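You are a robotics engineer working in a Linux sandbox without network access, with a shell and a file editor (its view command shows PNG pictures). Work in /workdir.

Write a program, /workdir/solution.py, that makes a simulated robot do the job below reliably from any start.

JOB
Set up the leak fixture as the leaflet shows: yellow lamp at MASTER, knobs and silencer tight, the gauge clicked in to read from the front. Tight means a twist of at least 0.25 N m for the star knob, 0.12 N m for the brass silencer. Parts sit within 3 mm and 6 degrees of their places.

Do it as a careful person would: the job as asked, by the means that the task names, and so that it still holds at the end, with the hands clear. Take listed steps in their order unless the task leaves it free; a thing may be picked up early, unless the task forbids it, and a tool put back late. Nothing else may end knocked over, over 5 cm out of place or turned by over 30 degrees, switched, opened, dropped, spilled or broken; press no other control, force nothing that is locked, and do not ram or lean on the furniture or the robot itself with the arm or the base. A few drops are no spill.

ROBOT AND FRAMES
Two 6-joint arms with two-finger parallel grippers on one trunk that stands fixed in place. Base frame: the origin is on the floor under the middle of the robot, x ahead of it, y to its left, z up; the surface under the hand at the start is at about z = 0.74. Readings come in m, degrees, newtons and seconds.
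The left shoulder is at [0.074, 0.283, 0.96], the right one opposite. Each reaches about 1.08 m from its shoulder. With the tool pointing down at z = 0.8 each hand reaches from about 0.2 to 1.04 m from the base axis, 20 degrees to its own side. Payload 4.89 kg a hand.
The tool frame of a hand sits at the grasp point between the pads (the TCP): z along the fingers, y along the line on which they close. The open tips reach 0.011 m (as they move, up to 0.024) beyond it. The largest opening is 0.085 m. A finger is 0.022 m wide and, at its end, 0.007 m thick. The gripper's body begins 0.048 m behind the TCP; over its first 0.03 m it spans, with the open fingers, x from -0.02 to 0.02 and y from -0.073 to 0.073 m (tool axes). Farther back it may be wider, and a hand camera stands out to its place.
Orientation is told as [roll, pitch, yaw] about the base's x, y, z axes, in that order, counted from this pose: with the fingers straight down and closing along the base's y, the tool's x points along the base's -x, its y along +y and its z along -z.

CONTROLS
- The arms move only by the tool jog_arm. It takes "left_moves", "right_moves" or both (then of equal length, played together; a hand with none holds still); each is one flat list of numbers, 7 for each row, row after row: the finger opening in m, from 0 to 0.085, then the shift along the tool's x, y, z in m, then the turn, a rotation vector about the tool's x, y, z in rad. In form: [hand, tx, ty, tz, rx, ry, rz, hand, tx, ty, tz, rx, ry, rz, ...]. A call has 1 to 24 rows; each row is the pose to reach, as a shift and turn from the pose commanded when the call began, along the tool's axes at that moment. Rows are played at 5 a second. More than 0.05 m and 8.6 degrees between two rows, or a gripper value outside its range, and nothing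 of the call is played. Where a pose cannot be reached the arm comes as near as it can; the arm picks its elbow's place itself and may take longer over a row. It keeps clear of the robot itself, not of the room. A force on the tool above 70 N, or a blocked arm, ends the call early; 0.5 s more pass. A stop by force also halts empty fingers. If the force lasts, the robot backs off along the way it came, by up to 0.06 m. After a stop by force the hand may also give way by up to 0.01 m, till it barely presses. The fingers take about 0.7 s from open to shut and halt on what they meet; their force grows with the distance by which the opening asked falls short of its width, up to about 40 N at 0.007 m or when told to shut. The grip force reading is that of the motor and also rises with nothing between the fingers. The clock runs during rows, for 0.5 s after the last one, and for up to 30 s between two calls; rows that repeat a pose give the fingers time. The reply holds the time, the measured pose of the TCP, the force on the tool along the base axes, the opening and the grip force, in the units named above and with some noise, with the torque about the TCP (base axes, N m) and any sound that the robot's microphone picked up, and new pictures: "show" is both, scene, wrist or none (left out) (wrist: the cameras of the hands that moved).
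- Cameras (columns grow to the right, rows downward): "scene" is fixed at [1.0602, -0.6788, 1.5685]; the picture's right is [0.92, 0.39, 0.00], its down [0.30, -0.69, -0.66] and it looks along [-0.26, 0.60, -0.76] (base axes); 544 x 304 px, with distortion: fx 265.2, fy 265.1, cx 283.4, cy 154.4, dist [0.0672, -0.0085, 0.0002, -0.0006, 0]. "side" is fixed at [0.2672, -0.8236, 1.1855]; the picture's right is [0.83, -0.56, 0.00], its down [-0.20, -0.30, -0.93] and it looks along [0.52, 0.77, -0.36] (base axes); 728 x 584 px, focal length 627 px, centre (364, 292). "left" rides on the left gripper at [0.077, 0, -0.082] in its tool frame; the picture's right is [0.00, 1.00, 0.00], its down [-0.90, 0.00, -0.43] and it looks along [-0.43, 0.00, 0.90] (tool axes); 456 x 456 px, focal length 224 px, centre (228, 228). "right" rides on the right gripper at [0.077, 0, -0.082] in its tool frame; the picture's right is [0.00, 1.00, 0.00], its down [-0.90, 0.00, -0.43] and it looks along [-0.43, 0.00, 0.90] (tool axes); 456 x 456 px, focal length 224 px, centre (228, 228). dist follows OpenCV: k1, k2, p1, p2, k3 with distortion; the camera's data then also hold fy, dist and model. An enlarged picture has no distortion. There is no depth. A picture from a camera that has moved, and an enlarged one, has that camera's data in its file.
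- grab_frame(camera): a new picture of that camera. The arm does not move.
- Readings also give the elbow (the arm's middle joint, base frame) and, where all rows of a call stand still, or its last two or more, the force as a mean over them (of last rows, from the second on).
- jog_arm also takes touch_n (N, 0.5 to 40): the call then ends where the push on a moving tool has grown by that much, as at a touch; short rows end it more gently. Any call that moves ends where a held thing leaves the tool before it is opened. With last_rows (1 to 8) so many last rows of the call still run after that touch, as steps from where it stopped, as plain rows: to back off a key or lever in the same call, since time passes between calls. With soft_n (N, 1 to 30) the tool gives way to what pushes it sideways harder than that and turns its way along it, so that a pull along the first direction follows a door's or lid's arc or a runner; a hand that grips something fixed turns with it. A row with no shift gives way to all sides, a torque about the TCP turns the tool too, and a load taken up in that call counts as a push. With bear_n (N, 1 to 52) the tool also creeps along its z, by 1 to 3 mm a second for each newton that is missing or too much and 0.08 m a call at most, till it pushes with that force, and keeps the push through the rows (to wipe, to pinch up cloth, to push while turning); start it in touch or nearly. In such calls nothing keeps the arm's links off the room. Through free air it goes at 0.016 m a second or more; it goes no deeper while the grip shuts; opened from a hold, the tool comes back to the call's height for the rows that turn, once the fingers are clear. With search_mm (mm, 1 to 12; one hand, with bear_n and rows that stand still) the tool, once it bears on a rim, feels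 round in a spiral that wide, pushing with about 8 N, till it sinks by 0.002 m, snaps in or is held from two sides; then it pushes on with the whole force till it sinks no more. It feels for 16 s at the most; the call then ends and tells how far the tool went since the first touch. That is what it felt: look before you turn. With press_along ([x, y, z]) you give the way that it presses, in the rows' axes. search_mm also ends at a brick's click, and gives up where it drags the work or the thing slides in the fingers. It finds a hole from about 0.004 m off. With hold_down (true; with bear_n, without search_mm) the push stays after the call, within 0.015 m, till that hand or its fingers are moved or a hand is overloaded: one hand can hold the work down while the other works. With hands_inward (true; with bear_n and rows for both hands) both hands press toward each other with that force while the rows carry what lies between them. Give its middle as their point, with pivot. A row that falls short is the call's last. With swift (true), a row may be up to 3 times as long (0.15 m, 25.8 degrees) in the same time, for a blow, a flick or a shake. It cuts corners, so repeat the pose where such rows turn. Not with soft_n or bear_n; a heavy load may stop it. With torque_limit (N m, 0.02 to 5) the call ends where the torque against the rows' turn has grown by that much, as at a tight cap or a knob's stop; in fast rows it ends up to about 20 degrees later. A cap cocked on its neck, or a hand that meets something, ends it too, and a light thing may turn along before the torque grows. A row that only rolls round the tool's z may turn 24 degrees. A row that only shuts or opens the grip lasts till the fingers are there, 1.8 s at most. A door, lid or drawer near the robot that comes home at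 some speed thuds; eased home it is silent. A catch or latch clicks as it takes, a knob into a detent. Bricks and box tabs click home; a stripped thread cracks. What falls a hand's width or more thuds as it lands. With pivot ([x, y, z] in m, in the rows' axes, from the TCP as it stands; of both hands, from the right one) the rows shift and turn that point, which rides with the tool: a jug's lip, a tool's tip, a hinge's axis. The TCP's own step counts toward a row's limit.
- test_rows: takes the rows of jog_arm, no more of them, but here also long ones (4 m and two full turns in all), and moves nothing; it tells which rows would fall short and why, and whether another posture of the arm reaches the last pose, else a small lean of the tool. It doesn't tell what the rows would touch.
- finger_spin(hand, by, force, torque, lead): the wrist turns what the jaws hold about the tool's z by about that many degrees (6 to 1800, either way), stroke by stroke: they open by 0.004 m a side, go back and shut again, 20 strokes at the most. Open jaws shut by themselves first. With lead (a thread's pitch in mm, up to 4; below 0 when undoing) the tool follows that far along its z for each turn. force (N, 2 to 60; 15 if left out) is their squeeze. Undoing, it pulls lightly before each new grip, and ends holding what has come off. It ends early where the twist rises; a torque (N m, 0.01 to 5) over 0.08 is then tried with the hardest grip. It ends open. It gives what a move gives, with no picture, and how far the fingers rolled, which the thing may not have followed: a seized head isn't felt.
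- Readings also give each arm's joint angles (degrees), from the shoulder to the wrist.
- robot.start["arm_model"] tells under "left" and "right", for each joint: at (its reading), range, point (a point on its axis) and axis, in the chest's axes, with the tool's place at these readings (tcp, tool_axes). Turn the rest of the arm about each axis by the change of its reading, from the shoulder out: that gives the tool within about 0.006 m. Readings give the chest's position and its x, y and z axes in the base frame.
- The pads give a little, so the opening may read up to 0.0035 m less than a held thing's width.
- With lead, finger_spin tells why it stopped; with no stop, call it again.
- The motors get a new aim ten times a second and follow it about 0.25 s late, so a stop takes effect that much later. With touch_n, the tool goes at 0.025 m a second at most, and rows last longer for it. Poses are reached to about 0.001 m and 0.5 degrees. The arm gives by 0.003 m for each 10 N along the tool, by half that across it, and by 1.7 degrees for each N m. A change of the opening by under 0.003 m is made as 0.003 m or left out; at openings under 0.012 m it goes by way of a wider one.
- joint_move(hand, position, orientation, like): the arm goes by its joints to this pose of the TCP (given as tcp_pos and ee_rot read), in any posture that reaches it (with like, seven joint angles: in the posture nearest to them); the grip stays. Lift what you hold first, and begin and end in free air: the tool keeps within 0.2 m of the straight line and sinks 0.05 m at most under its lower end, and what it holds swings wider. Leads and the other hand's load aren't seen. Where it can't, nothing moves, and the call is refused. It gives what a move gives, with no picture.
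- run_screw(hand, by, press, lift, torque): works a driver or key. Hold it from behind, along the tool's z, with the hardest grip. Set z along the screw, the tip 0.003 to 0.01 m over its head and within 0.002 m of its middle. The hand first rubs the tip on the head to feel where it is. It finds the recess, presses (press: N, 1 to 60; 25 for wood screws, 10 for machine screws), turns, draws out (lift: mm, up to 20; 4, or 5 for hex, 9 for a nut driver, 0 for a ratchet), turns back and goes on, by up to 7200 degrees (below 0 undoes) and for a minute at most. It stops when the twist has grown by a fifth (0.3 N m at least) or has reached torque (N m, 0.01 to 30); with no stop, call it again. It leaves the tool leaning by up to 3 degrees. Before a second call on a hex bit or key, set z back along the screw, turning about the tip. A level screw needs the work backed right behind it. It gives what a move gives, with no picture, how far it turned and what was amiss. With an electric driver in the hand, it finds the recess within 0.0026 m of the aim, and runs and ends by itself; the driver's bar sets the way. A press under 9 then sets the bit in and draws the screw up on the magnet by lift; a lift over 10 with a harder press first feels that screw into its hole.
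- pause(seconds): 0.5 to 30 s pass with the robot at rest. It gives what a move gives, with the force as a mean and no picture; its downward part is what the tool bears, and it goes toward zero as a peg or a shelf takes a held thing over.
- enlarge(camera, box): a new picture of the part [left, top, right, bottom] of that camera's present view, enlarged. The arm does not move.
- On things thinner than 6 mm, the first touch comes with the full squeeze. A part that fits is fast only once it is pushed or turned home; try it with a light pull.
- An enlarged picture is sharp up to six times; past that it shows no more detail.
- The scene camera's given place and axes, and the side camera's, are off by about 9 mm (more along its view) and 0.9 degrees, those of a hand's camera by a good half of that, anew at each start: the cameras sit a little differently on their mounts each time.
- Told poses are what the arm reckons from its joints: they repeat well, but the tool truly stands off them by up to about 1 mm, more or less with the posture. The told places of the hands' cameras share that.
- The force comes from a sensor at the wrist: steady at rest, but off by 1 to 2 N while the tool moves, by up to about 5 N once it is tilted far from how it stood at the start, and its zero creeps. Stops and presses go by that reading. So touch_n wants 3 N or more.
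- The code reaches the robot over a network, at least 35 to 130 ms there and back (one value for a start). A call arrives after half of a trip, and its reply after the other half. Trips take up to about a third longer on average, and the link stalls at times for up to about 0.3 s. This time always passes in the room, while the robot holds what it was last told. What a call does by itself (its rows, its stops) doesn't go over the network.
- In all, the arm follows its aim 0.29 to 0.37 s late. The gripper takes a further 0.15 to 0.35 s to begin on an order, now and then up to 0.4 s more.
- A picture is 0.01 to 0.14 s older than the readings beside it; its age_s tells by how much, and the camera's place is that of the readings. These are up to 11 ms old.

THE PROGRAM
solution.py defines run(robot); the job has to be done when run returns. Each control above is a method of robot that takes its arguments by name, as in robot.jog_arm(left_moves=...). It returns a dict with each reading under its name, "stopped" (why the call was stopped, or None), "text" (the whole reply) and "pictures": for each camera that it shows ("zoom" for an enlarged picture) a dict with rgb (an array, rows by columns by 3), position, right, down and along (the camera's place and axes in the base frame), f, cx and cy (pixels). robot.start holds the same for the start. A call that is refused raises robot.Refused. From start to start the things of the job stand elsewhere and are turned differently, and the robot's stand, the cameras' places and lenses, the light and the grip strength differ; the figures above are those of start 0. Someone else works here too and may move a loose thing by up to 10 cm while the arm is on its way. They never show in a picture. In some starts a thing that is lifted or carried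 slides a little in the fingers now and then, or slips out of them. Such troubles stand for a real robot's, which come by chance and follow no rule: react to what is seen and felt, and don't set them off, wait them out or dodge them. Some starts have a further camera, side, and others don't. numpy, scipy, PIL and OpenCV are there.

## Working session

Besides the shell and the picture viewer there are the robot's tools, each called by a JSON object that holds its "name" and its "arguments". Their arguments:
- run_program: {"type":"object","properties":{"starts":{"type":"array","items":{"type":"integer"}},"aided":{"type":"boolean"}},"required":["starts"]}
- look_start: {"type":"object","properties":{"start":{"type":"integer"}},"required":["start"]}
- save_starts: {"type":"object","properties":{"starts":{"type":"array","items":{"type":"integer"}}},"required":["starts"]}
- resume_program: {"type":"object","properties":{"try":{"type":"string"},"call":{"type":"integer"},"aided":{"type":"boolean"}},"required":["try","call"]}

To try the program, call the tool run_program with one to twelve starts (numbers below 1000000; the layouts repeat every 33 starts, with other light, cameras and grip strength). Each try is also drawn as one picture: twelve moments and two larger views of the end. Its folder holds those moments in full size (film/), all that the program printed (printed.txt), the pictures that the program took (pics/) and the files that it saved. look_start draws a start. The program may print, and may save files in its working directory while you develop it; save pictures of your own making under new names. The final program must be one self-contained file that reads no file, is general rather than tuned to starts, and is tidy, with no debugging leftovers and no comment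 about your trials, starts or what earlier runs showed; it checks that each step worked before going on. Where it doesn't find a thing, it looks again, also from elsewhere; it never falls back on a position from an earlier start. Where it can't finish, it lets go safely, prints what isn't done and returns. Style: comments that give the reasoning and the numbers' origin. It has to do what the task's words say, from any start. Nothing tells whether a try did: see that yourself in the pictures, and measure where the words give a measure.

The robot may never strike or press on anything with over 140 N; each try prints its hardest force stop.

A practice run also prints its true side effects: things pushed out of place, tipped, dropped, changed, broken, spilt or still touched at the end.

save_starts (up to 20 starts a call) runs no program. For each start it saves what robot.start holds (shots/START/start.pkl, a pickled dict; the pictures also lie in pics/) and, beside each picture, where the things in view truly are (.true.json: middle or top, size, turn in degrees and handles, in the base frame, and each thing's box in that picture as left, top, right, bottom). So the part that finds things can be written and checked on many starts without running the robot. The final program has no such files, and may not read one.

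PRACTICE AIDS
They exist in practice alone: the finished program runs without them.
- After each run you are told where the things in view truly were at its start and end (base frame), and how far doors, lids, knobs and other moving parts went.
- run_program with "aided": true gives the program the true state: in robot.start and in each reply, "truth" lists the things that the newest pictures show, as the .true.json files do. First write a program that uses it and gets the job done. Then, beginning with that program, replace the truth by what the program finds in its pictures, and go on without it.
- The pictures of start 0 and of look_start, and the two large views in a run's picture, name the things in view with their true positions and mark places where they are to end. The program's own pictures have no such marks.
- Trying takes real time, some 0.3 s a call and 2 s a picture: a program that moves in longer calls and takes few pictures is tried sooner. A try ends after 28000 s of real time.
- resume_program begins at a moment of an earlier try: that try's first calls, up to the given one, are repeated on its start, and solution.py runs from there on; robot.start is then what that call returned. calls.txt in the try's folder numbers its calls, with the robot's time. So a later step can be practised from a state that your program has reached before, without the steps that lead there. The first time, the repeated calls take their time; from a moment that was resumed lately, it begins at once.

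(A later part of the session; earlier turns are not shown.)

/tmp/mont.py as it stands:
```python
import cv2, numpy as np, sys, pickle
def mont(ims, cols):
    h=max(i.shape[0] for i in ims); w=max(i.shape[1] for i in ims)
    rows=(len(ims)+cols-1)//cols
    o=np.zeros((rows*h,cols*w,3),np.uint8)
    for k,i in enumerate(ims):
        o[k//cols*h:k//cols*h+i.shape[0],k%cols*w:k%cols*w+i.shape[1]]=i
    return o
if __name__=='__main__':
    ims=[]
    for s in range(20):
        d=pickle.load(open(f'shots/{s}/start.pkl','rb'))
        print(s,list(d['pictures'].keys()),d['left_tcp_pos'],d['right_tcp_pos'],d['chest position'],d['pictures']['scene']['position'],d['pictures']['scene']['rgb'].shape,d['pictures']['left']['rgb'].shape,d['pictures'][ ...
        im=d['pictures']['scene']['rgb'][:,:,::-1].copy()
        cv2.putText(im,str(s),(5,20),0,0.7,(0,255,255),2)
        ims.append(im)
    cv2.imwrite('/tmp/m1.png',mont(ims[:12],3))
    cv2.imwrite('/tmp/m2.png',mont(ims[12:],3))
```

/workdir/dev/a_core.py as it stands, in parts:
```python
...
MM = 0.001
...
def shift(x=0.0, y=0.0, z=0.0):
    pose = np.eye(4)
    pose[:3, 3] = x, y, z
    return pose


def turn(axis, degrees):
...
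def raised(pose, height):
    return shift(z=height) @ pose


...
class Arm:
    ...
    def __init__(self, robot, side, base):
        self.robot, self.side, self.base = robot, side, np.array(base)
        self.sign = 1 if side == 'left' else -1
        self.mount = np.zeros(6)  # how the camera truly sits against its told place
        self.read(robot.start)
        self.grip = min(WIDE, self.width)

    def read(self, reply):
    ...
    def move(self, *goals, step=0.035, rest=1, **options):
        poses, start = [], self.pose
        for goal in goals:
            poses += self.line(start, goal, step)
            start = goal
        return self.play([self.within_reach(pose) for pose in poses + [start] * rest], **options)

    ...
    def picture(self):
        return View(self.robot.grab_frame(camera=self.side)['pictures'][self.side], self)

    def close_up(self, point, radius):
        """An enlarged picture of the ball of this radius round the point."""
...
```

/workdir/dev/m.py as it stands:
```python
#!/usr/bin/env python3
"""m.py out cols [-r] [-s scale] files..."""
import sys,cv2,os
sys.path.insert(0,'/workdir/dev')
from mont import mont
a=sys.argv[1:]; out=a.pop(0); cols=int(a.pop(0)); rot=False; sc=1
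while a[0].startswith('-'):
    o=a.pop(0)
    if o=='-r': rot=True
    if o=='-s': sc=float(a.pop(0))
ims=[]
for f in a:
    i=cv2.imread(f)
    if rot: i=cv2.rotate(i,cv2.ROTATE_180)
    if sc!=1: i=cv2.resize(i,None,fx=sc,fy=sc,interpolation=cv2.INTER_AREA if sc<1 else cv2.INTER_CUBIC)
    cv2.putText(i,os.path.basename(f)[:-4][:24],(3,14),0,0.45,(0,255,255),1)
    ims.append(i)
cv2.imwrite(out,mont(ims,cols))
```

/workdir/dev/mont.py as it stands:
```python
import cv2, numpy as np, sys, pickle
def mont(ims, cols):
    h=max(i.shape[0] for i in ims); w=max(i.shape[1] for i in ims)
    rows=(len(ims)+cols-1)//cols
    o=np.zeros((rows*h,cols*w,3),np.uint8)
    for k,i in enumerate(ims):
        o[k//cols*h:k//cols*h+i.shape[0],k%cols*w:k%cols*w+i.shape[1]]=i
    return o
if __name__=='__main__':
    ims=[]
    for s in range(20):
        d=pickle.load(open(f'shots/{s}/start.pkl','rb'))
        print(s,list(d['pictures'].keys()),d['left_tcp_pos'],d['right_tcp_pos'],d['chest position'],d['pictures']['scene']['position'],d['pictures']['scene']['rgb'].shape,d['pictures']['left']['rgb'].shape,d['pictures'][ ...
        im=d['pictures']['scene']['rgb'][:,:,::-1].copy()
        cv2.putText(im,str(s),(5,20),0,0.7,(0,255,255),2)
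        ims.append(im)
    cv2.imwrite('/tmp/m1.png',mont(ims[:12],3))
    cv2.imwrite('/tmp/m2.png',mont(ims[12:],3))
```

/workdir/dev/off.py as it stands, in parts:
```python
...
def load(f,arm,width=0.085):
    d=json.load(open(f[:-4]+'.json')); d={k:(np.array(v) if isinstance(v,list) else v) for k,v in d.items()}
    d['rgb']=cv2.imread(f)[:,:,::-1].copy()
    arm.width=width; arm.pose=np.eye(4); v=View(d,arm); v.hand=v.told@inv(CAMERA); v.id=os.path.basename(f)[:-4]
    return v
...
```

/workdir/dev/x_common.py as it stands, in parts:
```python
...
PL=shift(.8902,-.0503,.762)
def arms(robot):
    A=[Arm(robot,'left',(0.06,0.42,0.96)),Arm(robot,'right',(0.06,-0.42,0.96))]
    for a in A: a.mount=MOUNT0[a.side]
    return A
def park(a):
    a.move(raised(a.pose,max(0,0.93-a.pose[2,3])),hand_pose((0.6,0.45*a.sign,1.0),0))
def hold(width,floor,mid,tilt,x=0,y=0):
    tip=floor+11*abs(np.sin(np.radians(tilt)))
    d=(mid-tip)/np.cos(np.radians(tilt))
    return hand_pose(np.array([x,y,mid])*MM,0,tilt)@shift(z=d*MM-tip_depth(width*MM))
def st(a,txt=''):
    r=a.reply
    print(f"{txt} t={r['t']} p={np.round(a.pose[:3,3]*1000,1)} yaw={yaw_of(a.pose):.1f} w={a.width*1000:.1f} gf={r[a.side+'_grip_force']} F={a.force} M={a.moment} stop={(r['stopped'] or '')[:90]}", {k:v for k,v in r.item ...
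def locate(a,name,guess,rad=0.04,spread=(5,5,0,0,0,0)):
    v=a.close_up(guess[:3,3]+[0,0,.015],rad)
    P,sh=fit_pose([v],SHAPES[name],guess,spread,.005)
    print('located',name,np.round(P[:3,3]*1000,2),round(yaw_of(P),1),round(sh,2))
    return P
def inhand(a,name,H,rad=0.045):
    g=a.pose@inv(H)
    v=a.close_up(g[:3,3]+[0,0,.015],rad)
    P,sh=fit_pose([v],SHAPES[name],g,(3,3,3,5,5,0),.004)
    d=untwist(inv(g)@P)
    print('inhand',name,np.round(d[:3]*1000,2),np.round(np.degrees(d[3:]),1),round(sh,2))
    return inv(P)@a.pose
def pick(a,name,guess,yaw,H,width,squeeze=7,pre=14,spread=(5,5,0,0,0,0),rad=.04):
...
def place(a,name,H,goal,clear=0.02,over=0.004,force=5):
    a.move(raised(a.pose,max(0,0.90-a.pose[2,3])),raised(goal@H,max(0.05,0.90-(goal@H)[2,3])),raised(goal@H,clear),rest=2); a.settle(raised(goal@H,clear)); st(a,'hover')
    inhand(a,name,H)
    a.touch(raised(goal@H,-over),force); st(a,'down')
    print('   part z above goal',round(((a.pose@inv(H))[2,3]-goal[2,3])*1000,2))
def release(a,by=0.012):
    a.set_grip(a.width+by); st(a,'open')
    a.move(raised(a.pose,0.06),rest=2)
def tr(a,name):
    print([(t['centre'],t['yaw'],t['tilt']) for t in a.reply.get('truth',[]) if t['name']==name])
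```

View /tmp/a.png

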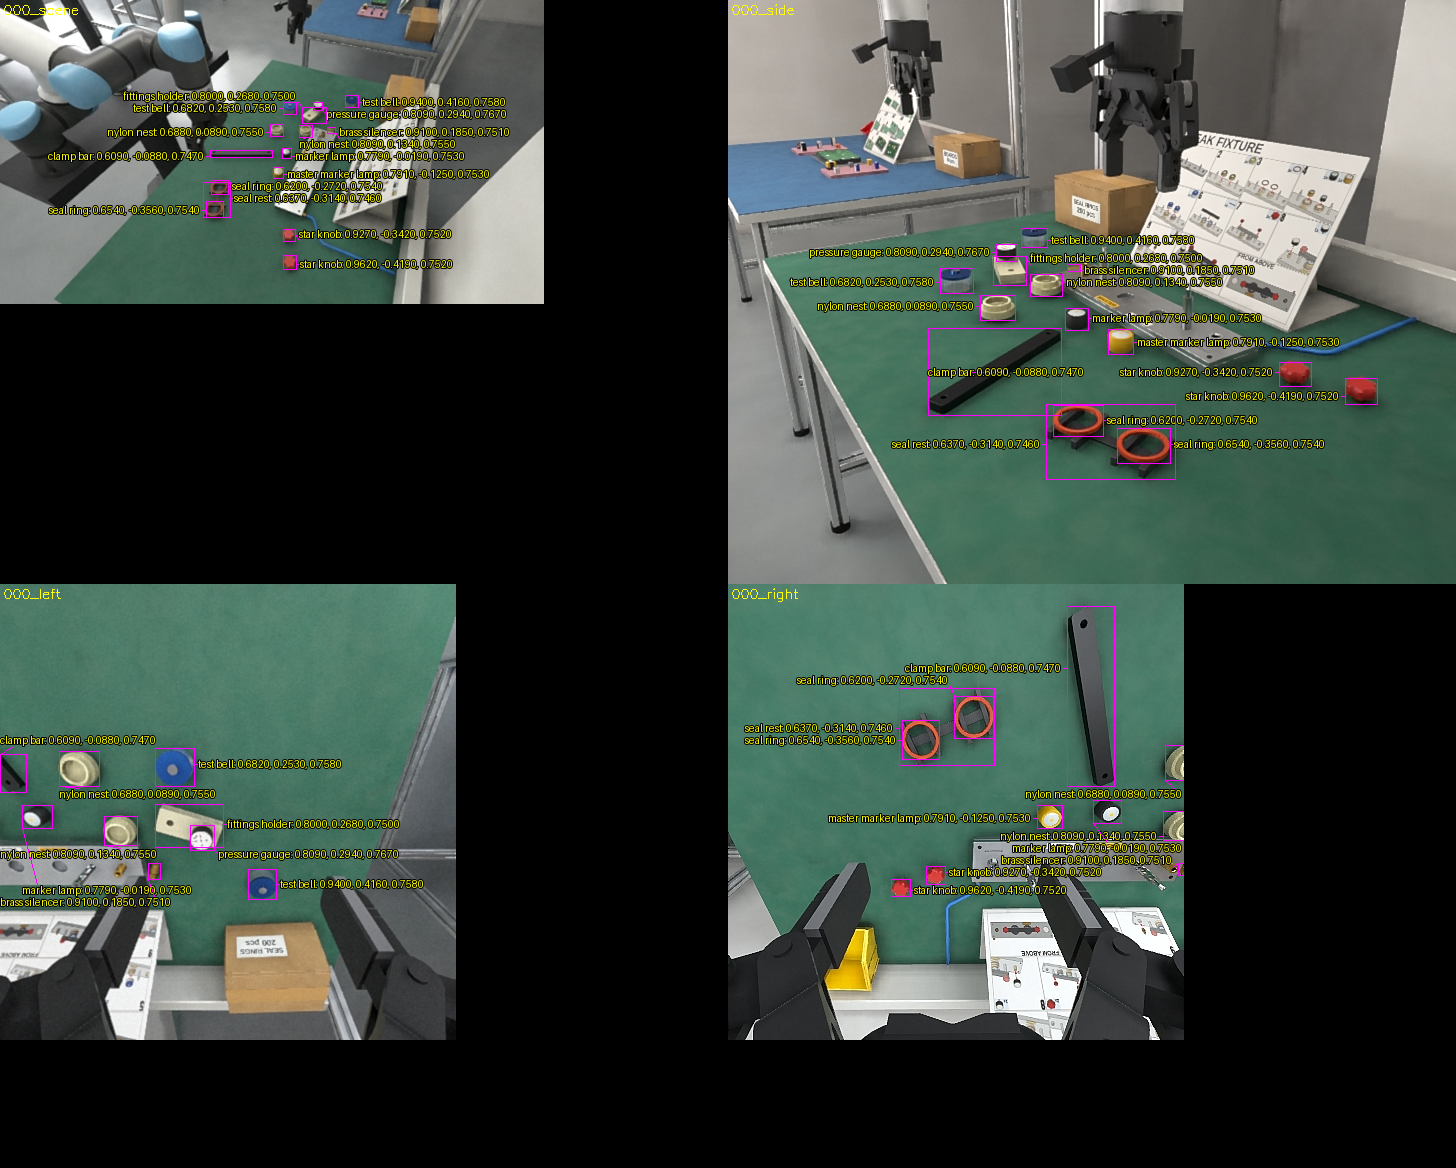

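```bash
cd /workdir; tail -5 runs/008_start0/calls.txt | cut -c1-200; tail -42 runs/008_start0/printed.txt | cut -c1-260; ls runs/008_start0
```

```text
66 103.3 s jog_arm
67 103.3 s enlarge
68 105.0 s jog_arm
69 106.5 s jog_arm
70 106.6 s enlarge
inhand nest [ 0.4   0.22 -0.51] [ 0.3  0.8 -0. ] 0.89
hover t=21.4 p=[886.3  -8.8 806. ] yaw=40.2 w=57.3 gf=23.4 F=[ 0.53  1.06 -0.4 ] M=[-0.1   0.05 -0.02] stop= {}
inhand nest [ 0.92  0.02 -0.58] [0.3 0.7 0. ] 0.87
down t=24.2 p=[886.5  -8.6 785.9] yaw=39.9 w=57.3 gf=23.4 F=[1.  1.3 1.1] M=[-0.14  0.06  0.  ] stop=stopped in row 10 (left hand): the force on the tool changed by as much as was asked; the  {}
   part z above goal -0.0
open t=25.8 p=[886.5  -8.6 785.8] yaw=39.9 w=69.2 gf=0.1 F=[0.92 1.23 0.17] M=[-0.11  0.1   0.  ] stop= {}
located nest [688.44  87.78 740.  ] -0.0 0.77
at grasp t=37.9 p=[681.4  88.2 769.8] yaw=0.1 w=72.0 gf=0.1 F=[ 1.  -0.4 -0.1] M=[0.07 0.09 0.02] stop= {}
closed t=39.6 p=[681.3  88.2 769.9] yaw=0.1 w=58.0 gf=30.9 F=[ 0.68 -0.45  0.11] M=[0.09 0.06 0.03] stop= {}
lifted t=41.3 p=[681.3  88.1 819.6] yaw=0.1 w=58.0 gf=31.6 F=[ 0.06 -0.35 -0.88] M=[ 0.07 -0.05  0.  ] stop= {}
inhand nest [0.42 0.59 0.51] [0.8 0.3 0. ] 0.8
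hover t=48.0 p=[886.5 -88.8 805.9] yaw=-54.9 w=58.0 gf=30.8 F=[-0.63 -2.18  0.22] M=[ 0.26 -0.06  0.08] stop= {}
inhand nest [0.76 0.7  0.27] [ 0.8  0.  -0. ] 0.84
down t=50.5 p=[885.9 -89.4 789.1] yaw=-54.4 w=58.0 gf=30.8 F=[-0.4 -2.3 -0.6] M=[ 0.22 -0.05  0.06] stop=stopped in row 9 (left hand): the force on the tool changed by as much as was asked; the c {}
   part z above goal 3.29
open t=52.3 p=[885.9 -89.4 789.4] yaw=-54.4 w=70.4 gf=0.1 F=[-0.34 -2.18 -0.15] M=[ 0.24 -0.07  0.08] stop= {}
located ring [ 654.12 -355.71  752.  ] 22.0 0.38
 t=66.7 p=[ 653.7 -355.8  768.3] yaw=22.0 w=57.5 gf=0.7 F=[-0.09 -0.18  0.55] M=[ 0.08 -0.02  0.  ] stop= {}
inhand ring [ 3.95 -0.7  -4.13] [ 0.7 -4.  -0. ] 0.48
 t=68.4 p=[ 653.6 -355.8  768.3] yaw=22.0 w=53.6 gf=0.6 F=[-0.09 -0.24  0.66] M=[0. 0. 0.] stop= {}
inhand ring [ 7.42 -0.87 -8.47] [-0.3 -2.7  0. ] 0.31
 t=70.1 p=[ 654.6 -355.3  768.1] yaw=22.0 w=50.8 gf=0.6 F=[-0.11 -0.29  0.74] M=[0.06 0.06 0.  ] stop= {}
inhand ring [ 10.03  -1.34 -12.48] [ 1.  -5.7 -0. ] 0.27
 t=71.4 p=[ 654.6 -355.3  768.2] yaw=22.0 w=48.0 gf=0.8 F=[-0.06 -0.16  0.71] M=[0.08 0.   0.  ] stop= {}
inhand ring [  8.83   0.48 -11.44] [-1.9 -5.2  0. ] 0.23
 t=73.1 p=[ 654.4 -355.6  778.2] yaw=22.1 w=47.6 gf=0.3 F=[-0.11 -0.59  0.1 ] M=[0.1  0.01 0.  ] stop= {}
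inhand ring [  2.84  -0.68 -12.74] [ 1.2 -1.6  0. ] 0.41
 t=74.6 p=[ 654.3 -355.5  778.1] yaw=22.1 w=54.7 gf=0.0 F=[ 0.04 -0.52 -0.01] M=[ 0.1   0.01 -0.01] stop= {}
inhand ring [ 0.23 -0.96 -9.5 ] [0.4 0.9 0. ] 0.45
open t=77.6 p=[ 654.5 -355.4  776.8] yaw=22.1 w=74.8 gf=0.1 F=[-0.31 -0.12  0.46] M=[ 0.01 -0.05  0.  ] stop= {}
located ring [ 620.5  -272.51  752.  ] 22.0 0.38
at grasp t=89.2 p=[ 610.3 -247.1  776.7] yaw=22.0 w=16.8 gf=0.1 F=[-0.2  0.3  0.8] M=[-0.04 -0.03  0.02] stop= {}
closed t=90.9 p=[ 610.3 -247.1  776.6] yaw=22.0 w=7.6 gf=39.3 F=[-0.34  0.05  0.9 ] M=[ 0.02 -0.05  0.02] stop= {}
lifted t=92.7 p=[ 610.3 -246.6  826.9] yaw=22.0 w=7.6 gf=40.1 F=[-0.35 -0.28  0.  ] M=[ 0.01 -0.01 -0.02] stop= {}
inhand ring [ 0.93  0.92 -0.31] [-1.8  1.1 -0. ] 0.47
hover t=100.8 p=[915.3 -95.9 826.1] yaw=-90.4 w=7.6 gf=39.7 F=[-0.07 -0.43  0.13] M=[ 0.08  0.01 -0.01] stop= {}
inhand ring [0.96 1.41 0.18] [-2.   2.1  0. ] 0.45
down t=103.3 p=[915.8 -95.3 809.3] yaw=-89.8 w=7.6 gf=39.6 F=[-0.1  0.   1.2] M=[ 0.07 -0.04  0.  ] stop=stopped in row 9 (right hand): the force on the tool changed by as much as was asked; the  {}
   part z above goal 8.55
inhand ring [0.88 1.44 0.54] [-2.   1.9  0. ] 0.48
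open t=105.0 p=[915.8 -95.3 809.3] yaw=-89.9 w=15.5 gf=0.0 F=[-0.15 -0.19  0.39] M=[ 0.05  0.   -0.01] stop= {}
located ring [890.36 -95.08 776.  ] -90.0 0.3
calls.txt
film
film.png
pics
printed.txt
solution.py
```

```bash
cd /workdir/dev; cat > x2.py <<'EOF'
def run(robot):
    L,R=arms(robot)
    H=pick(R,'ring',shift(.654,-.356,.752),22,hold(5,0.7,2.5,0,y=-27.2),5,squeeze=5,pre=12)
    inhand(R,'ring',H)
    goal=PL@shift(0,45*MM,.014)@turn('z',-63)
    place(R,'ring',H,goal,clear=.025); release(R,.008); locate(R,'ring',goal)
    for n,c,y0,sy,y1,tilt in (('yellow lamp',(.791,-.125,.74),90,45,27,12),('black lamp',(.779,-.019,.74),90,-45,27,0)):
        H=pick(R,n,shift(*c),y0 if tilt==0 else 0,hold(37,11.5,17,tilt),37); inhand(R,n,H)
        goal=PL@shift(0,sy*MM,.0135)@turn('z',y1)
        place(R,n,H,goal); release(R); tr(R,'master marker lamp'); 
    park(R)
    for c,y0,sy,y1,tilt in (((.682,.253,.74),0,45,40,20),((.940,.416,.74),0,-45,-55,25)):
        H=pick(L,'bell',shift(*c),y0,hold(58,8,18,tilt),58); inhand(L,'bell',H)
        goal=PL@shift(0,sy*MM,.019)@turn('z',y1)
        place(L,'bell',H,goal,clear=.03,over=.008); release(L); locate(L,'bell',goal,spread=(3,3,3,0,0,0))
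    park(L)
    H=pick(R,'bar',shift(.609,-.088,.74),23,hold(28,2,7,0),28,squeeze=9,spread=(5,5,0,0,0,3),rad=.14); inhand(R,'bar',H,.14)
    R.read(robot.pause(seconds=1)); st(R,'weigh')
    goal=PL@shift(0,0,.055)@turn('z',90)
    place(R,'bar',H,goal,clear=.028,over=.005); R.picture(); release(R); R.picture()
    robot.grab_frame(camera='side')
EOF
./mk x2.py
```

```text
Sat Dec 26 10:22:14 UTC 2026
```

{"name": "resume_program", "arguments": {"try": "008_start0", "call": 70, "aided": true}}

```text
start 0: the program crashed; ended at 111 s after 1 calls; force stops 0; side effects: none; picture: runs/009_start0/film.png
truly, at the start (base frame, m): nylon nest middle [0.688, 0.089, 0.755], turned -48.0 degrees; seal ring middle [0.62, -0.272, 0.754], turned -68.0 degrees; master marker lamp middle [0.791, -0.125, 0.753], turned 44.0 degrees; test bell middle [0.682, 0.253, 0.758], turned 165.0 degrees; nylon nest middle [0.809, 0.134, 0.755], turned 166.0 degrees; seal ring middle [0.654, -0.356, 0.754], turned -68.0 degrees; marker lamp middle [0.779, -0.019, 0.753], turned -91.0 degrees; test bell middle [0.94, 0.416, 0.758], turned 127.0 degrees; clamp bar middle [0.609, -0.088, 0.747], turned -157.0 degrees; star knob middle [0.927, -0.342, 0.752], turned -75.0 degrees; star knob middle [0.962, -0.419, 0.752], turned -118.0 degrees; pressure gauge middle [0.809, 0.294, 0.767], turned -39.0 degrees; brass silencer middle [0.91, 0.185, 0.751], turned 162.0 degrees; seal rest middle [0.637, -0.314, 0.746], turned -68.0 degrees; fittings holder middle [0.8, 0.268, 0.75], turned -109.0 degrees
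truly, at the end (base frame, m): nylon nest middle [0.89, -0.095, 0.77], turned -103.0 degrees; seal ring middle [0.89, -0.094, 0.776], turned 179.0 degrees; master marker lamp middle [0.791, -0.125, 0.753], turned 44.0 degrees; test bell middle [0.682, 0.253, 0.758], turned 165.0 degrees; nylon nest middle [0.89, -0.005, 0.77], turned -153.0 degrees; seal ring middle [0.654, -0.356, 0.754], turned -68.0 degrees; marker lamp middle [0.779, -0.019, 0.753], turned -91.0 degrees; test bell middle [0.94, 0.416, 0.758], turned 127.0 degrees; clamp bar middle [0.609, -0.088, 0.747], turned -157.0 degrees; star knob middle [0.927, -0.342, 0.752], turned -75.0 degrees; star knob middle [0.962, -0.419, 0.752], turned -118.0 degrees; pressure gauge middle [0.809, 0.294, 0.767], turned -39.0 degrees; brass silencer middle [0.91, 0.185, 0.751], turned 162.0 degrees; seal rest middle [0.637, -0.314, 0.746], turned -68.0 degrees; fittings holder middle [0.8, 0.268, 0.75], turned -109.0 degrees
Traceback (most recent call last):
  File "solution.py", line 478, in run
    H=pick(R,'ring',shift(.654,-.356,.752),22,hold(5,0.7,2.5,0,y=-27.2),5,squeeze=5,pre=12)
  File "solution.py", line 459, in pick
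    P=locate(a,name,g,rad,spread)
  File "solution.py", line 444, in locate
    v=a.close_up(guess[:3,3]+[0,0,.015],rad)
  File "solution.py", line 189, in close_up
    lens = self.robot.start['pictures'][self.side]
           ~~~~~~~~~~~~~~~~~~~~~~~~~~~~^^^^^^^^^^^
KeyError: 'right'
```

```bash
cd /workdir/dev; python3 - <<'EOF'
s=open('a_core.py').read()
s=s.replace("""        lens = self.robot.start['pictures'][self.side]
""","""        lens = self.lens
""")
s=s.replace("""        self.read(robot.start)
""","""        self.lens = robot.start['pictures'].get(side) or robot.grab_frame(camera=side)['pictures'][side]
        self.read(robot.start)
""")
open('a_core.py','w').write(s)
EOF
./mk x2.py; cd ..; python3 - <<'EOF'
import json
for k in range(20):
    print(k,[(round(json.load(open(f'shots/{k}/pics/000_{c}.json'))['f'],1)) for c in ('left','right')], list(json.load(open(f'shots/{k}/pics/000_left.json')).keys()) if k<2 else '')
EOF
```

```text
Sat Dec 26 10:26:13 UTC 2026
0 [224.3, 224.3] ['position', 'right', 'down', 'along', 'f', 'cx', 'cy', 'age_s']
1 [224.3, 224.3] ['position', 'right', 'down', 'along', 'f', 'cx', 'cy', 'age_s']
2 [224.3, 224.3] 
3 [224.3, 224.3] 
4 [224.3, 224.3] 
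5 [224.3, 224.3] 
6 [224.3, 224.3] 
7 [224.3, 224.3] 
8 [224.3, 224.3] 
9 [224.3, 224.3] 
10 [224.3, 224.3] 
11 [224.3, 224.3] 
12 [224.3, 224.3] 
13 [224.3, 224.3] 
14 [224.3, 224.3] 
15 [224.3, 224.3] 
16 [224.3, 224.3] 
17 [224.3, 224.3] 
18 [224.3, 224.3] 
19 [224.3, 224.3] 
```

{"name": "resume_program", "arguments": {"try": "008_start0", "call": 70, "aided": true}}

```text
start 0: the program ran to its end; ended at 284 s after 106 calls; force stops 0; side effects: none; picture: runs/010_start0/film.png
truly, at the start (base frame, m): nylon nest middle [0.688, 0.089, 0.755], turned -48.0 degrees; seal ring middle [0.62, -0.272, 0.754], turned -68.0 degrees; master marker lamp middle [0.791, -0.125, 0.753], turned 44.0 degrees; test bell middle [0.682, 0.253, 0.758], turned 165.0 degrees; nylon nest middle [0.809, 0.134, 0.755], turned 166.0 degrees; seal ring middle [0.654, -0.356, 0.754], turned -68.0 degrees; marker lamp middle [0.779, -0.019, 0.753], turned -91.0 degrees; test bell middle [0.94, 0.416, 0.758], turned 127.0 degrees; clamp bar middle [0.609, -0.088, 0.747], turned -157.0 degrees; star knob middle [0.927, -0.342, 0.752], turned -75.0 degrees; star knob middle [0.962, -0.419, 0.752], turned -118.0 degrees; pressure gauge middle [0.809, 0.294, 0.767], turned -39.0 degrees; brass silencer middle [0.91, 0.185, 0.751], turned 162.0 degrees; seal rest middle [0.637, -0.314, 0.746], turned -68.0 degrees; fittings holder middle [0.8, 0.268, 0.75], turned -109.0 degrees
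truly, at the end (base frame, m): nylon nest middle [0.89, -0.094, 0.77], turned -103.0 degrees; seal ring middle [0.89, -0.094, 0.776], turned 179.0 degrees; master marker lamp middle [0.891, -0.006, 0.787], turned 71.0 degrees; test bell middle [0.89, -0.004, 0.797], turned -155.0 degrees; nylon nest middle [0.89, -0.005, 0.77], turned -154.0 degrees; seal ring middle [0.89, -0.005, 0.776], turned -154.0 degrees; marker lamp middle [0.891, -0.095, 0.787], turned -154.0 degrees; test bell middle [0.89, -0.094, 0.797], turned 72.0 degrees; clamp bar middle [0.89, -0.05, 0.822], turned -90.0 degrees; star knob middle [0.927, -0.342, 0.752], turned -75.0 degrees; star knob middle [0.962, -0.419, 0.752], turned -118.0 degrees; pressure gauge middle [0.809, 0.294, 0.767], turned -39.0 degrees; brass silencer middle [0.91, 0.185, 0.751], turned 162.0 degrees; leaflet middle [1.137, -0.023, 0.873], turned -89.0 degrees; fittings holder middle [0.8, 0.268, 0.75], turned -109.0 degrees; seal rest middle [0.637, -0.314, 0.746], turned -68.0 degrees
4 F=[ 0.79  1.2  -0.67] M=[-0.11  0.09  0.01] stop= {}
inhand bell [ 0.15  0.47 -0.35] [0.2 0.7 0. ] 0.84
down t=217.8 p=[887.   -7.7 808.6] yaw=40.0 w=57.3 gf=22.4 F=[0.9 1.4 0.8] M=[-0.12  0.08 -0.01] stop=stopped in row 14 (left hand): the force on the tool changed by as much as was asked; the  {}
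   part z above goal -1.58
open t=219.3 p=[887.   -7.7 808.6] yaw=40.0 w=70.0 gf=0.1 F=[0.74 1.44 0.47] M=[-0.14  0.12 -0.01] stop= {}
located bell [890.79  -4.76 778.76] 40.0 0.96
located bell [941.21 415.06 740.  ] -0.0 0.91
at grasp t=232.5 p=[935.5 414.8 770.4] yaw=0.0 w=72.8 gf=0.2 F=[0.6 0.  0.2] M=[ 0.03  0.06 -0.01] stop= {}
closed t=234.7 p=[935.5 414.9 770.5] yaw=-0.0 w=57.5 gf=31.3 F=[0.47 0.33 0.14] M=[0.05 0.05 0.01] stop= {}
lifted t=236.5 p=[936.  414.7 820.2] yaw=0.0 w=57.5 gf=31.2 F=[ 0.27 -0.22 -0.98] M=[0.06 0.03 0.01] stop= {}
inhand bell [-0.53 -0.12  0.05] [-0.   0.2 -0. ] 0.73
hover t=243.1 p=[886.9 -90.9 841.5] yaw=-55.0 w=57.5 gf=31.1 F=[-0.75 -1.78 -0.07] M=[ 0.2  -0.09  0.09] stop= {}
inhand bell [-0.24 -0.13  0.14] [-0.2 -0.2  0. ] 0.83
down t=246.5 p=[886.9 -90.5 809.5] yaw=-55.1 w=57.5 gf=31.5 F=[-0.5 -2.   1.5] M=[ 0.23 -0.15  0.1 ] stop=stopped in row 14 (left hand): the force on the tool changed by as much as was asked; the  {}
   part z above goal -1.9
open t=248.0 p=[886.9 -90.5 809.5] yaw=-55.1 w=69.6 gf=0.0 F=[-0.81 -2.03  1.01] M=[ 0.25 -0.09  0.1 ] stop= {}
located bell [889.86 -94.2  779.33] -55.0 0.94
located bar [608.75 -88.48 740.  ] 23.2 0.96
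at grasp t=266.2 p=[609.1 -89.1 765.2] yaw=23.2 w=42.0 gf=0.1 F=[ 0.3 -0.3  0.3] M=[0.04 0.04 0.03] stop= {}
closed t=267.9 p=[608.9 -88.8 765.4] yaw=23.2 w=28.0 gf=34.8 F=[-0.31  0.12  0.81] M=[ 0.07 -0.09  0.02] stop= {}
lifted t=269.7 p=[609.1 -88.6 816. ] yaw=23.2 w=28.0 gf=35.3 F=[-0.09 -0.28 -2.25] M=[0.   0.02 0.02] stop= {}
inhand bar [ 0.43 -1.44 -0.67] [0.4 0.1 0. ] 0.96
weigh t=271.3 p=[609.1 -88.6 816. ] yaw=23.2 w=28.0 gf=35.1 F=[ 0.23 -0.15 -2.65] M=[0.03 0.04 0.01] stop= {}
hover t=277.8 p=[889.3 -50.5 870.4] yaw=90.1 w=28.0 gf=34.1 F=[ 0.12  0.14 -2.25] M=[ 0.   -0.02  0.02] stop= {}
inhand bar [-0.01 -2.19 -0.26] [-5.2  0.3 -0. ] 0.23
down t=281.1 p=[890.  -50.3 840.7] yaw=90.1 w=28.0 gf=35.2 F=[-0.7  1.  -1.2] M=[-0.02  0.03  0.04] stop=stopped in row 13 (right hand): the force on the tool changed by as much as was asked; the {}
   part z above goal -1.5
open t=282.7 p=[890.  -50.3 840.7] yaw=90.1 w=40.7 gf=0.0 F=[-0.04  0.11  0.06] M=[0.   0.04 0.03] stop= {}
```

```bash
cd /workdir; cut -c1-170 runs/010_start0/printed.txt | head -52; ls runs/010_start0/pics; python3 dev/m.py /tmp/a.png 4 -s 0.8 $(ls runs/010_start0/pics/*.png | tail -20)
```

```text
located ring [ 654.92 -356.14  752.  ] 22.0 0.39
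at grasp t=118.7 p=[ 664.9 -381.2  776. ] yaw=22.0 w=15.5 gf=0.0 F=[-0.4  0.   1.3] M=[ 0.01 -0.01  0.  ] stop= {}
closed t=120.2 p=[ 664.9 -381.2  776.3] yaw=22.0 w=7.6 gf=39.6 F=[-0.18 -0.19  1.23] M=[0.01 0.07 0.01] stop= {}
lifted t=122.0 p=[ 665.3 -381.4  825.9] yaw=22.0 w=7.6 gf=39.6 F=[0.04 0.01 0.34] M=[-0.02  0.06 -0.01] stop= {}
inhand ring [ 0.12 -1.58  0.77] [4.2 2.2 0. ] 0.44
hover t=129.5 p=[866.6 -17.2 825.1] yaw=-63.1 w=7.6 gf=39.4 F=[-0.22 -0.11  0.43] M=[0.02 0.   0.  ] stop= {}
inhand ring [ 0.65 -0.89  0.4 ] [4.4 1.7 0. ] 0.49
down t=132.0 p=[866.  -16.8 809.1] yaw=-62.6 w=7.6 gf=40.4 F=[ 0.  -0.4  1.8] M=[ 0.05 -0.04  0.01] stop=stopped in row 8 (right hand): the force on the tool changed by a
   part z above goal 9.15
open t=133.7 p=[866.  -16.8 809.1] yaw=-62.6 w=15.3 gf=0.1 F=[ 0.19 -0.29  0.9 ] M=[0.   0.02 0.01] stop= {}
located ring [890.56  -5.14 776.  ] -63.0 0.32
located yellow lamp [ 790.68 -125.43  740.  ] -0.0 0.8
at grasp t=146.2 p=[ 786.5 -125.6  776.4] yaw=-0.2 w=51.2 gf=0.1 F=[ 0.  -0.2  0.1] M=[0.06 0.01 0.01] stop= {}
closed t=148.4 p=[ 786.4 -125.6  776.5] yaw=-0.2 w=37.2 gf=30.9 F=[ 0.   -0.04  0.08] M=[0.   0.01 0.  ] stop= {}
lifted t=150.1 p=[ 786.1 -125.5  825.9] yaw=-0.2 w=37.2 gf=31.1 F=[ 0.05 -0.35 -0.98] M=[ 0.07  0.05 -0.01] stop= {}
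inhand yellow lamp [ 1.63 -0.58 -2.04] [0.  1.4 0. ] 0.58
hover t=156.0 p=[886.9  -6.5 831.6] yaw=26.5 w=37.2 gf=30.9 F=[ 0.33 -0.18 -0.59] M=[0.02 0.06 0.02] stop= {}
inhand yellow lamp [ 0.09 -0.75  0.25] [ 0.  -0.4 -0. ] 0.71
down t=158.6 p=[886.8  -7.5 810.4] yaw=26.5 w=37.2 gf=31.3 F=[ 0.3 -0.3  3.4] M=[0.06 0.04 0.01] stop= {}
   part z above goal -1.48
open t=160.2 p=[886.6  -7.4 808.7] yaw=27.0 w=48.9 gf=0.1 F=[ 0.06 -0.34  1.  ] M=[0.07 0.01 0.01] stop= {}
[([0.891, -0.006, 0.787], 71.0, 0)]
located black lamp [779.43 -19.29 740.  ] 90.0 0.71
at grasp t=172.4 p=[779.6 -19.4 775.1] yaw=90.2 w=51.9 gf=0.1 F=[ 0.  -0.1  0.4] M=[0.02 0.02 0.02] stop= {}
closed t=174.8 p=[779.5 -19.3 775.3] yaw=90.2 w=37.2 gf=31.2 F=[-0.29 -0.04  0.68] M=[ 0.   -0.02  0.02] stop= {}
lifted t=176.6 p=[779.3 -19.5 824.8] yaw=90.2 w=37.2 gf=31.1 F=[-0.34 -0.23 -0.24] M=[ 0.03 -0.03  0.  ] stop= {}
inhand black lamp [ 0.1  -0.71  0.15] [ 0.2 -0.2  0. ] 0.78
hover t=183.3 p=[890.2 -95.7 829.5] yaw=27.2 w=37.2 gf=31.2 F=[ 0.04 -0.3   0.03] M=[ 0.03 -0.01  0.01] stop= {}
inhand black lamp [ 0.56 -0.78  0.37] [ 0.  -0.2  0. ] 0.67
down t=185.9 p=[890.  -95.5 809.2] yaw=27.2 w=37.2 gf=31.2 F=[-0.7 -0.4  4.3] M=[0.06 0.04 0.03] stop= {}
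   part z above goal -1.4
open t=187.4 p=[890.1 -95.1 807.3] yaw=27.2 w=50.0 gf=0.0 F=[-0.32 -0.56  1.66] M=[0.1  0.   0.03] stop= {}
[([0.891, -0.006, 0.787], 71.0, 0)]
located bell [683.11 252.88 740.  ] -0.0 0.89
at grasp t=203.5 p=[678.7 253.6 769.2] yaw=0.0 w=70.4 gf=0.1 F=[0.2 0.4 0.2] M=[-0.03  0.03 -0.02] stop= {}
closed t=205.7 p=[678.8 253.3 769.7] yaw=0.0 w=57.3 gf=22.8 F=[0.15 0.06 1.93] M=[-0.07 -0.01 -0.03] stop= {}
lifted t=207.4 p=[678.6 253.3 819.2] yaw=0.1 w=57.3 gf=23.0 F=[ 0.06  0.15 -0.78] M=[-0.02  0.01 -0.03] stop= {}
inhand bell [ 0.23  0.51 -0.44] [-0.2  0.6 -0. ] 0.89
hover t=214.4 p=[886.8  -7.5 840. ] yaw=40.3 w=57.3 gf=23.4 F=[ 0.79  1.2  -0.67] M=[-0.11  0.09  0.01] stop= {}
inhand bell [ 0.15  0.47 -0.35] [0.2 0.7 0. ] 0.84
down t=217.8 p=[887.   -7.7 808.6] yaw=40.0 w=57.3 gf=22.4 F=[0.9 1.4 0.8] M=[-0.12  0.08 -0.01] stop=stopped in row 14 (left hand): the force on the tool changed by as m
   part z above goal -1.58
open t=219.3 p=[887.   -7.7 808.6] yaw=40.0 w=70.0 gf=0.1 F=[0.74 1.44 0.47] M=[-0.14  0.12 -0.01] stop= {}
located bell [890.79  -4.76 778.76] 40.0 0.96
located bell [941.21 415.06 740.  ] -0.0 0.91
at grasp t=232.5 p=[935.5 414.8 770.4] yaw=0.0 w=72.8 gf=0.2 F=[0.6 0.  0.2] M=[ 0.03  0.06 -0.01] stop= {}
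closed t=234.7 p=[935.5 414.9 770.5] yaw=-0.0 w=57.5 gf=31.3 F=[0.47 0.33 0.14] M=[0.05 0.05 0.01] stop= {}
lifted t=236.5 p=[936.  414.7 820.2] yaw=0.0 w=57.5 gf=31.2 F=[ 0.27 -0.22 -0.98] M=[0.06 0.03 0.01] stop= {}
inhand bell [-0.53 -0.12  0.05] [-0.   0.2 -0. ] 0.73
hover t=243.1 p=[886.9 -90.9 841.5] yaw=-55.0 w=57.5 gf=31.1 F=[-0.75 -1.78 -0.07] M=[ 0.2  -0.09  0.09] stop= {}
inhand bell [-0.24 -0.13  0.14] [-0.2 -0.2  0. ] 0.83
down t=246.5 p=[886.9 -90.5 809.5] yaw=-55.1 w=57.5 gf=31.5 F=[-0.5 -2.   1.5] M=[ 0.23 -0.15  0.1 ] stop=stopped in row 14 (left hand): the force on the tool changed by 
088_zoom.json
088_zoom.png
089_left.json
089_left.png
090_right.json
090_right.png
092_zoom.json
092_zoom.png
101_zoom.json
101_zoom.png
106_zoom.json
106_zoom.png
111_zoom.json
111_zoom.png
113_zoom.json
113_zoom.png
122_zoom.json
122_zoom.png
126_zoom.json
126_zoom.png
132_zoom.json
132_zoom.png
140_zoom.json
140_zoom.png
145_zoom.json
145_zoom.png
152_zoom.json
152_zoom.png
160_zoom.json
160_zoom.png
165_zoom.json
165_zoom.png
169_zoom.json
169_zoom.png
172_zoom.json
172_zoom.png
179_zoom.json
179_zoom.png
183_zoom.json
183_zoom.png
187_zoom.json
187_zoom.png
191_zoom.json
191_zoom.png
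199_zoom.json
199_zoom.png
204_zoom.json
204_zoom.png
206_right.json
206_right.png
210_right.json
210_right.png
211_side.json
211_side.png
```

View /tmp/a.png

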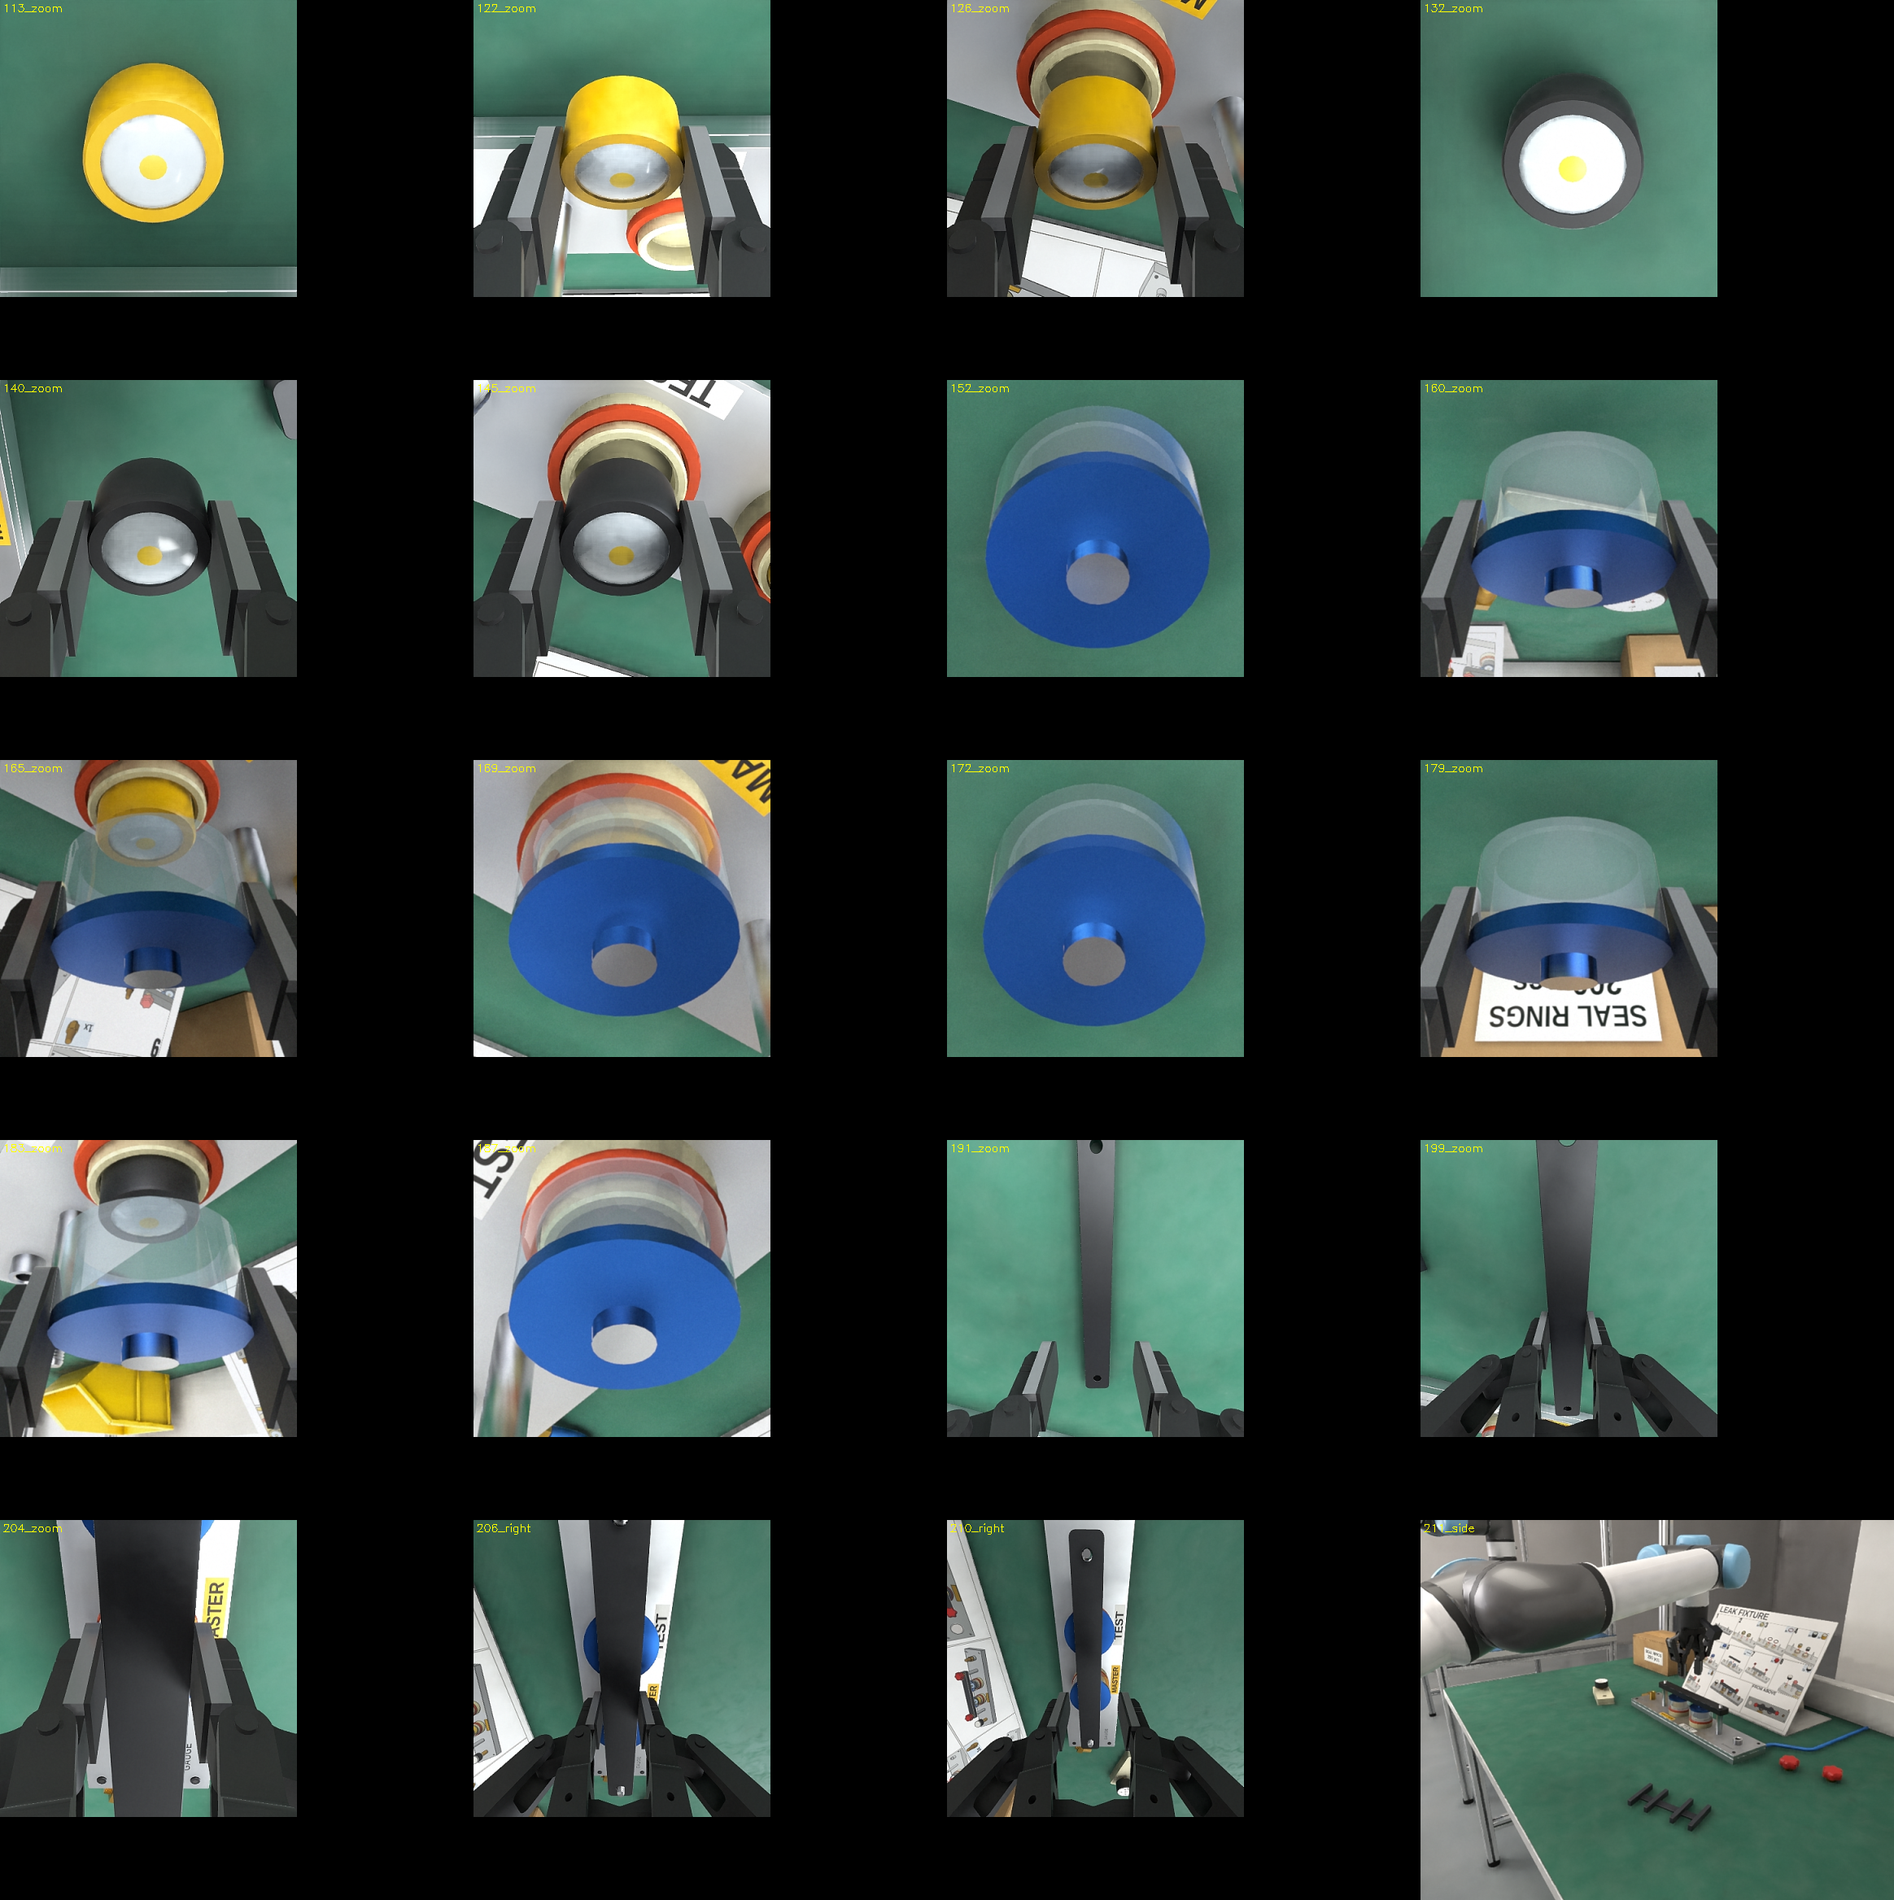

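```bash
cd /workdir/dev; tail -2 ../runs/010_start0/calls.txt; cat > x3.py <<'EOF'
def run(robot):
    L,R=arms(robot)
    H=pick(R,'knob',shift(.927,-.342,.74),-75+30+60,hold(33,8,17,0),33,spread=(5,5,0,0,0,10)); inhand(R,'knob',H)
    goal=PL@shift(0,-112*MM,.067)@turn('z',0)
    R.move(raised(R.pose,.08),raised(goal@H,.06),rest=2)
    R.close_up(goal[:3,3],.03)
    place(R,'knob',H,goal,clear=.015,over=.0); inhand(R,'knob',H)
    for k in range(3):
        r=robot.finger_spin(hand='right',by=720,force=15,torque=0.4,lead=1.25); R.read(r); R.grip=R.width
        print(r['text'][:1500]); st(R,'spun'); print([k for k in r])
        R.close_up(goal[:3,3]+[0,0,.015],.04); tr(R,'star knob')
        print([t for t in R.robot.grab_frame(camera='side').get('truth') if t['name']=='star knob'])
    R.move(raised(R.pose,.06))
EOF
./mk x3.py
```

```text
175 284.3 s grab_frame
176 284.4 s grab_frame
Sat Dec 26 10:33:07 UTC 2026
```

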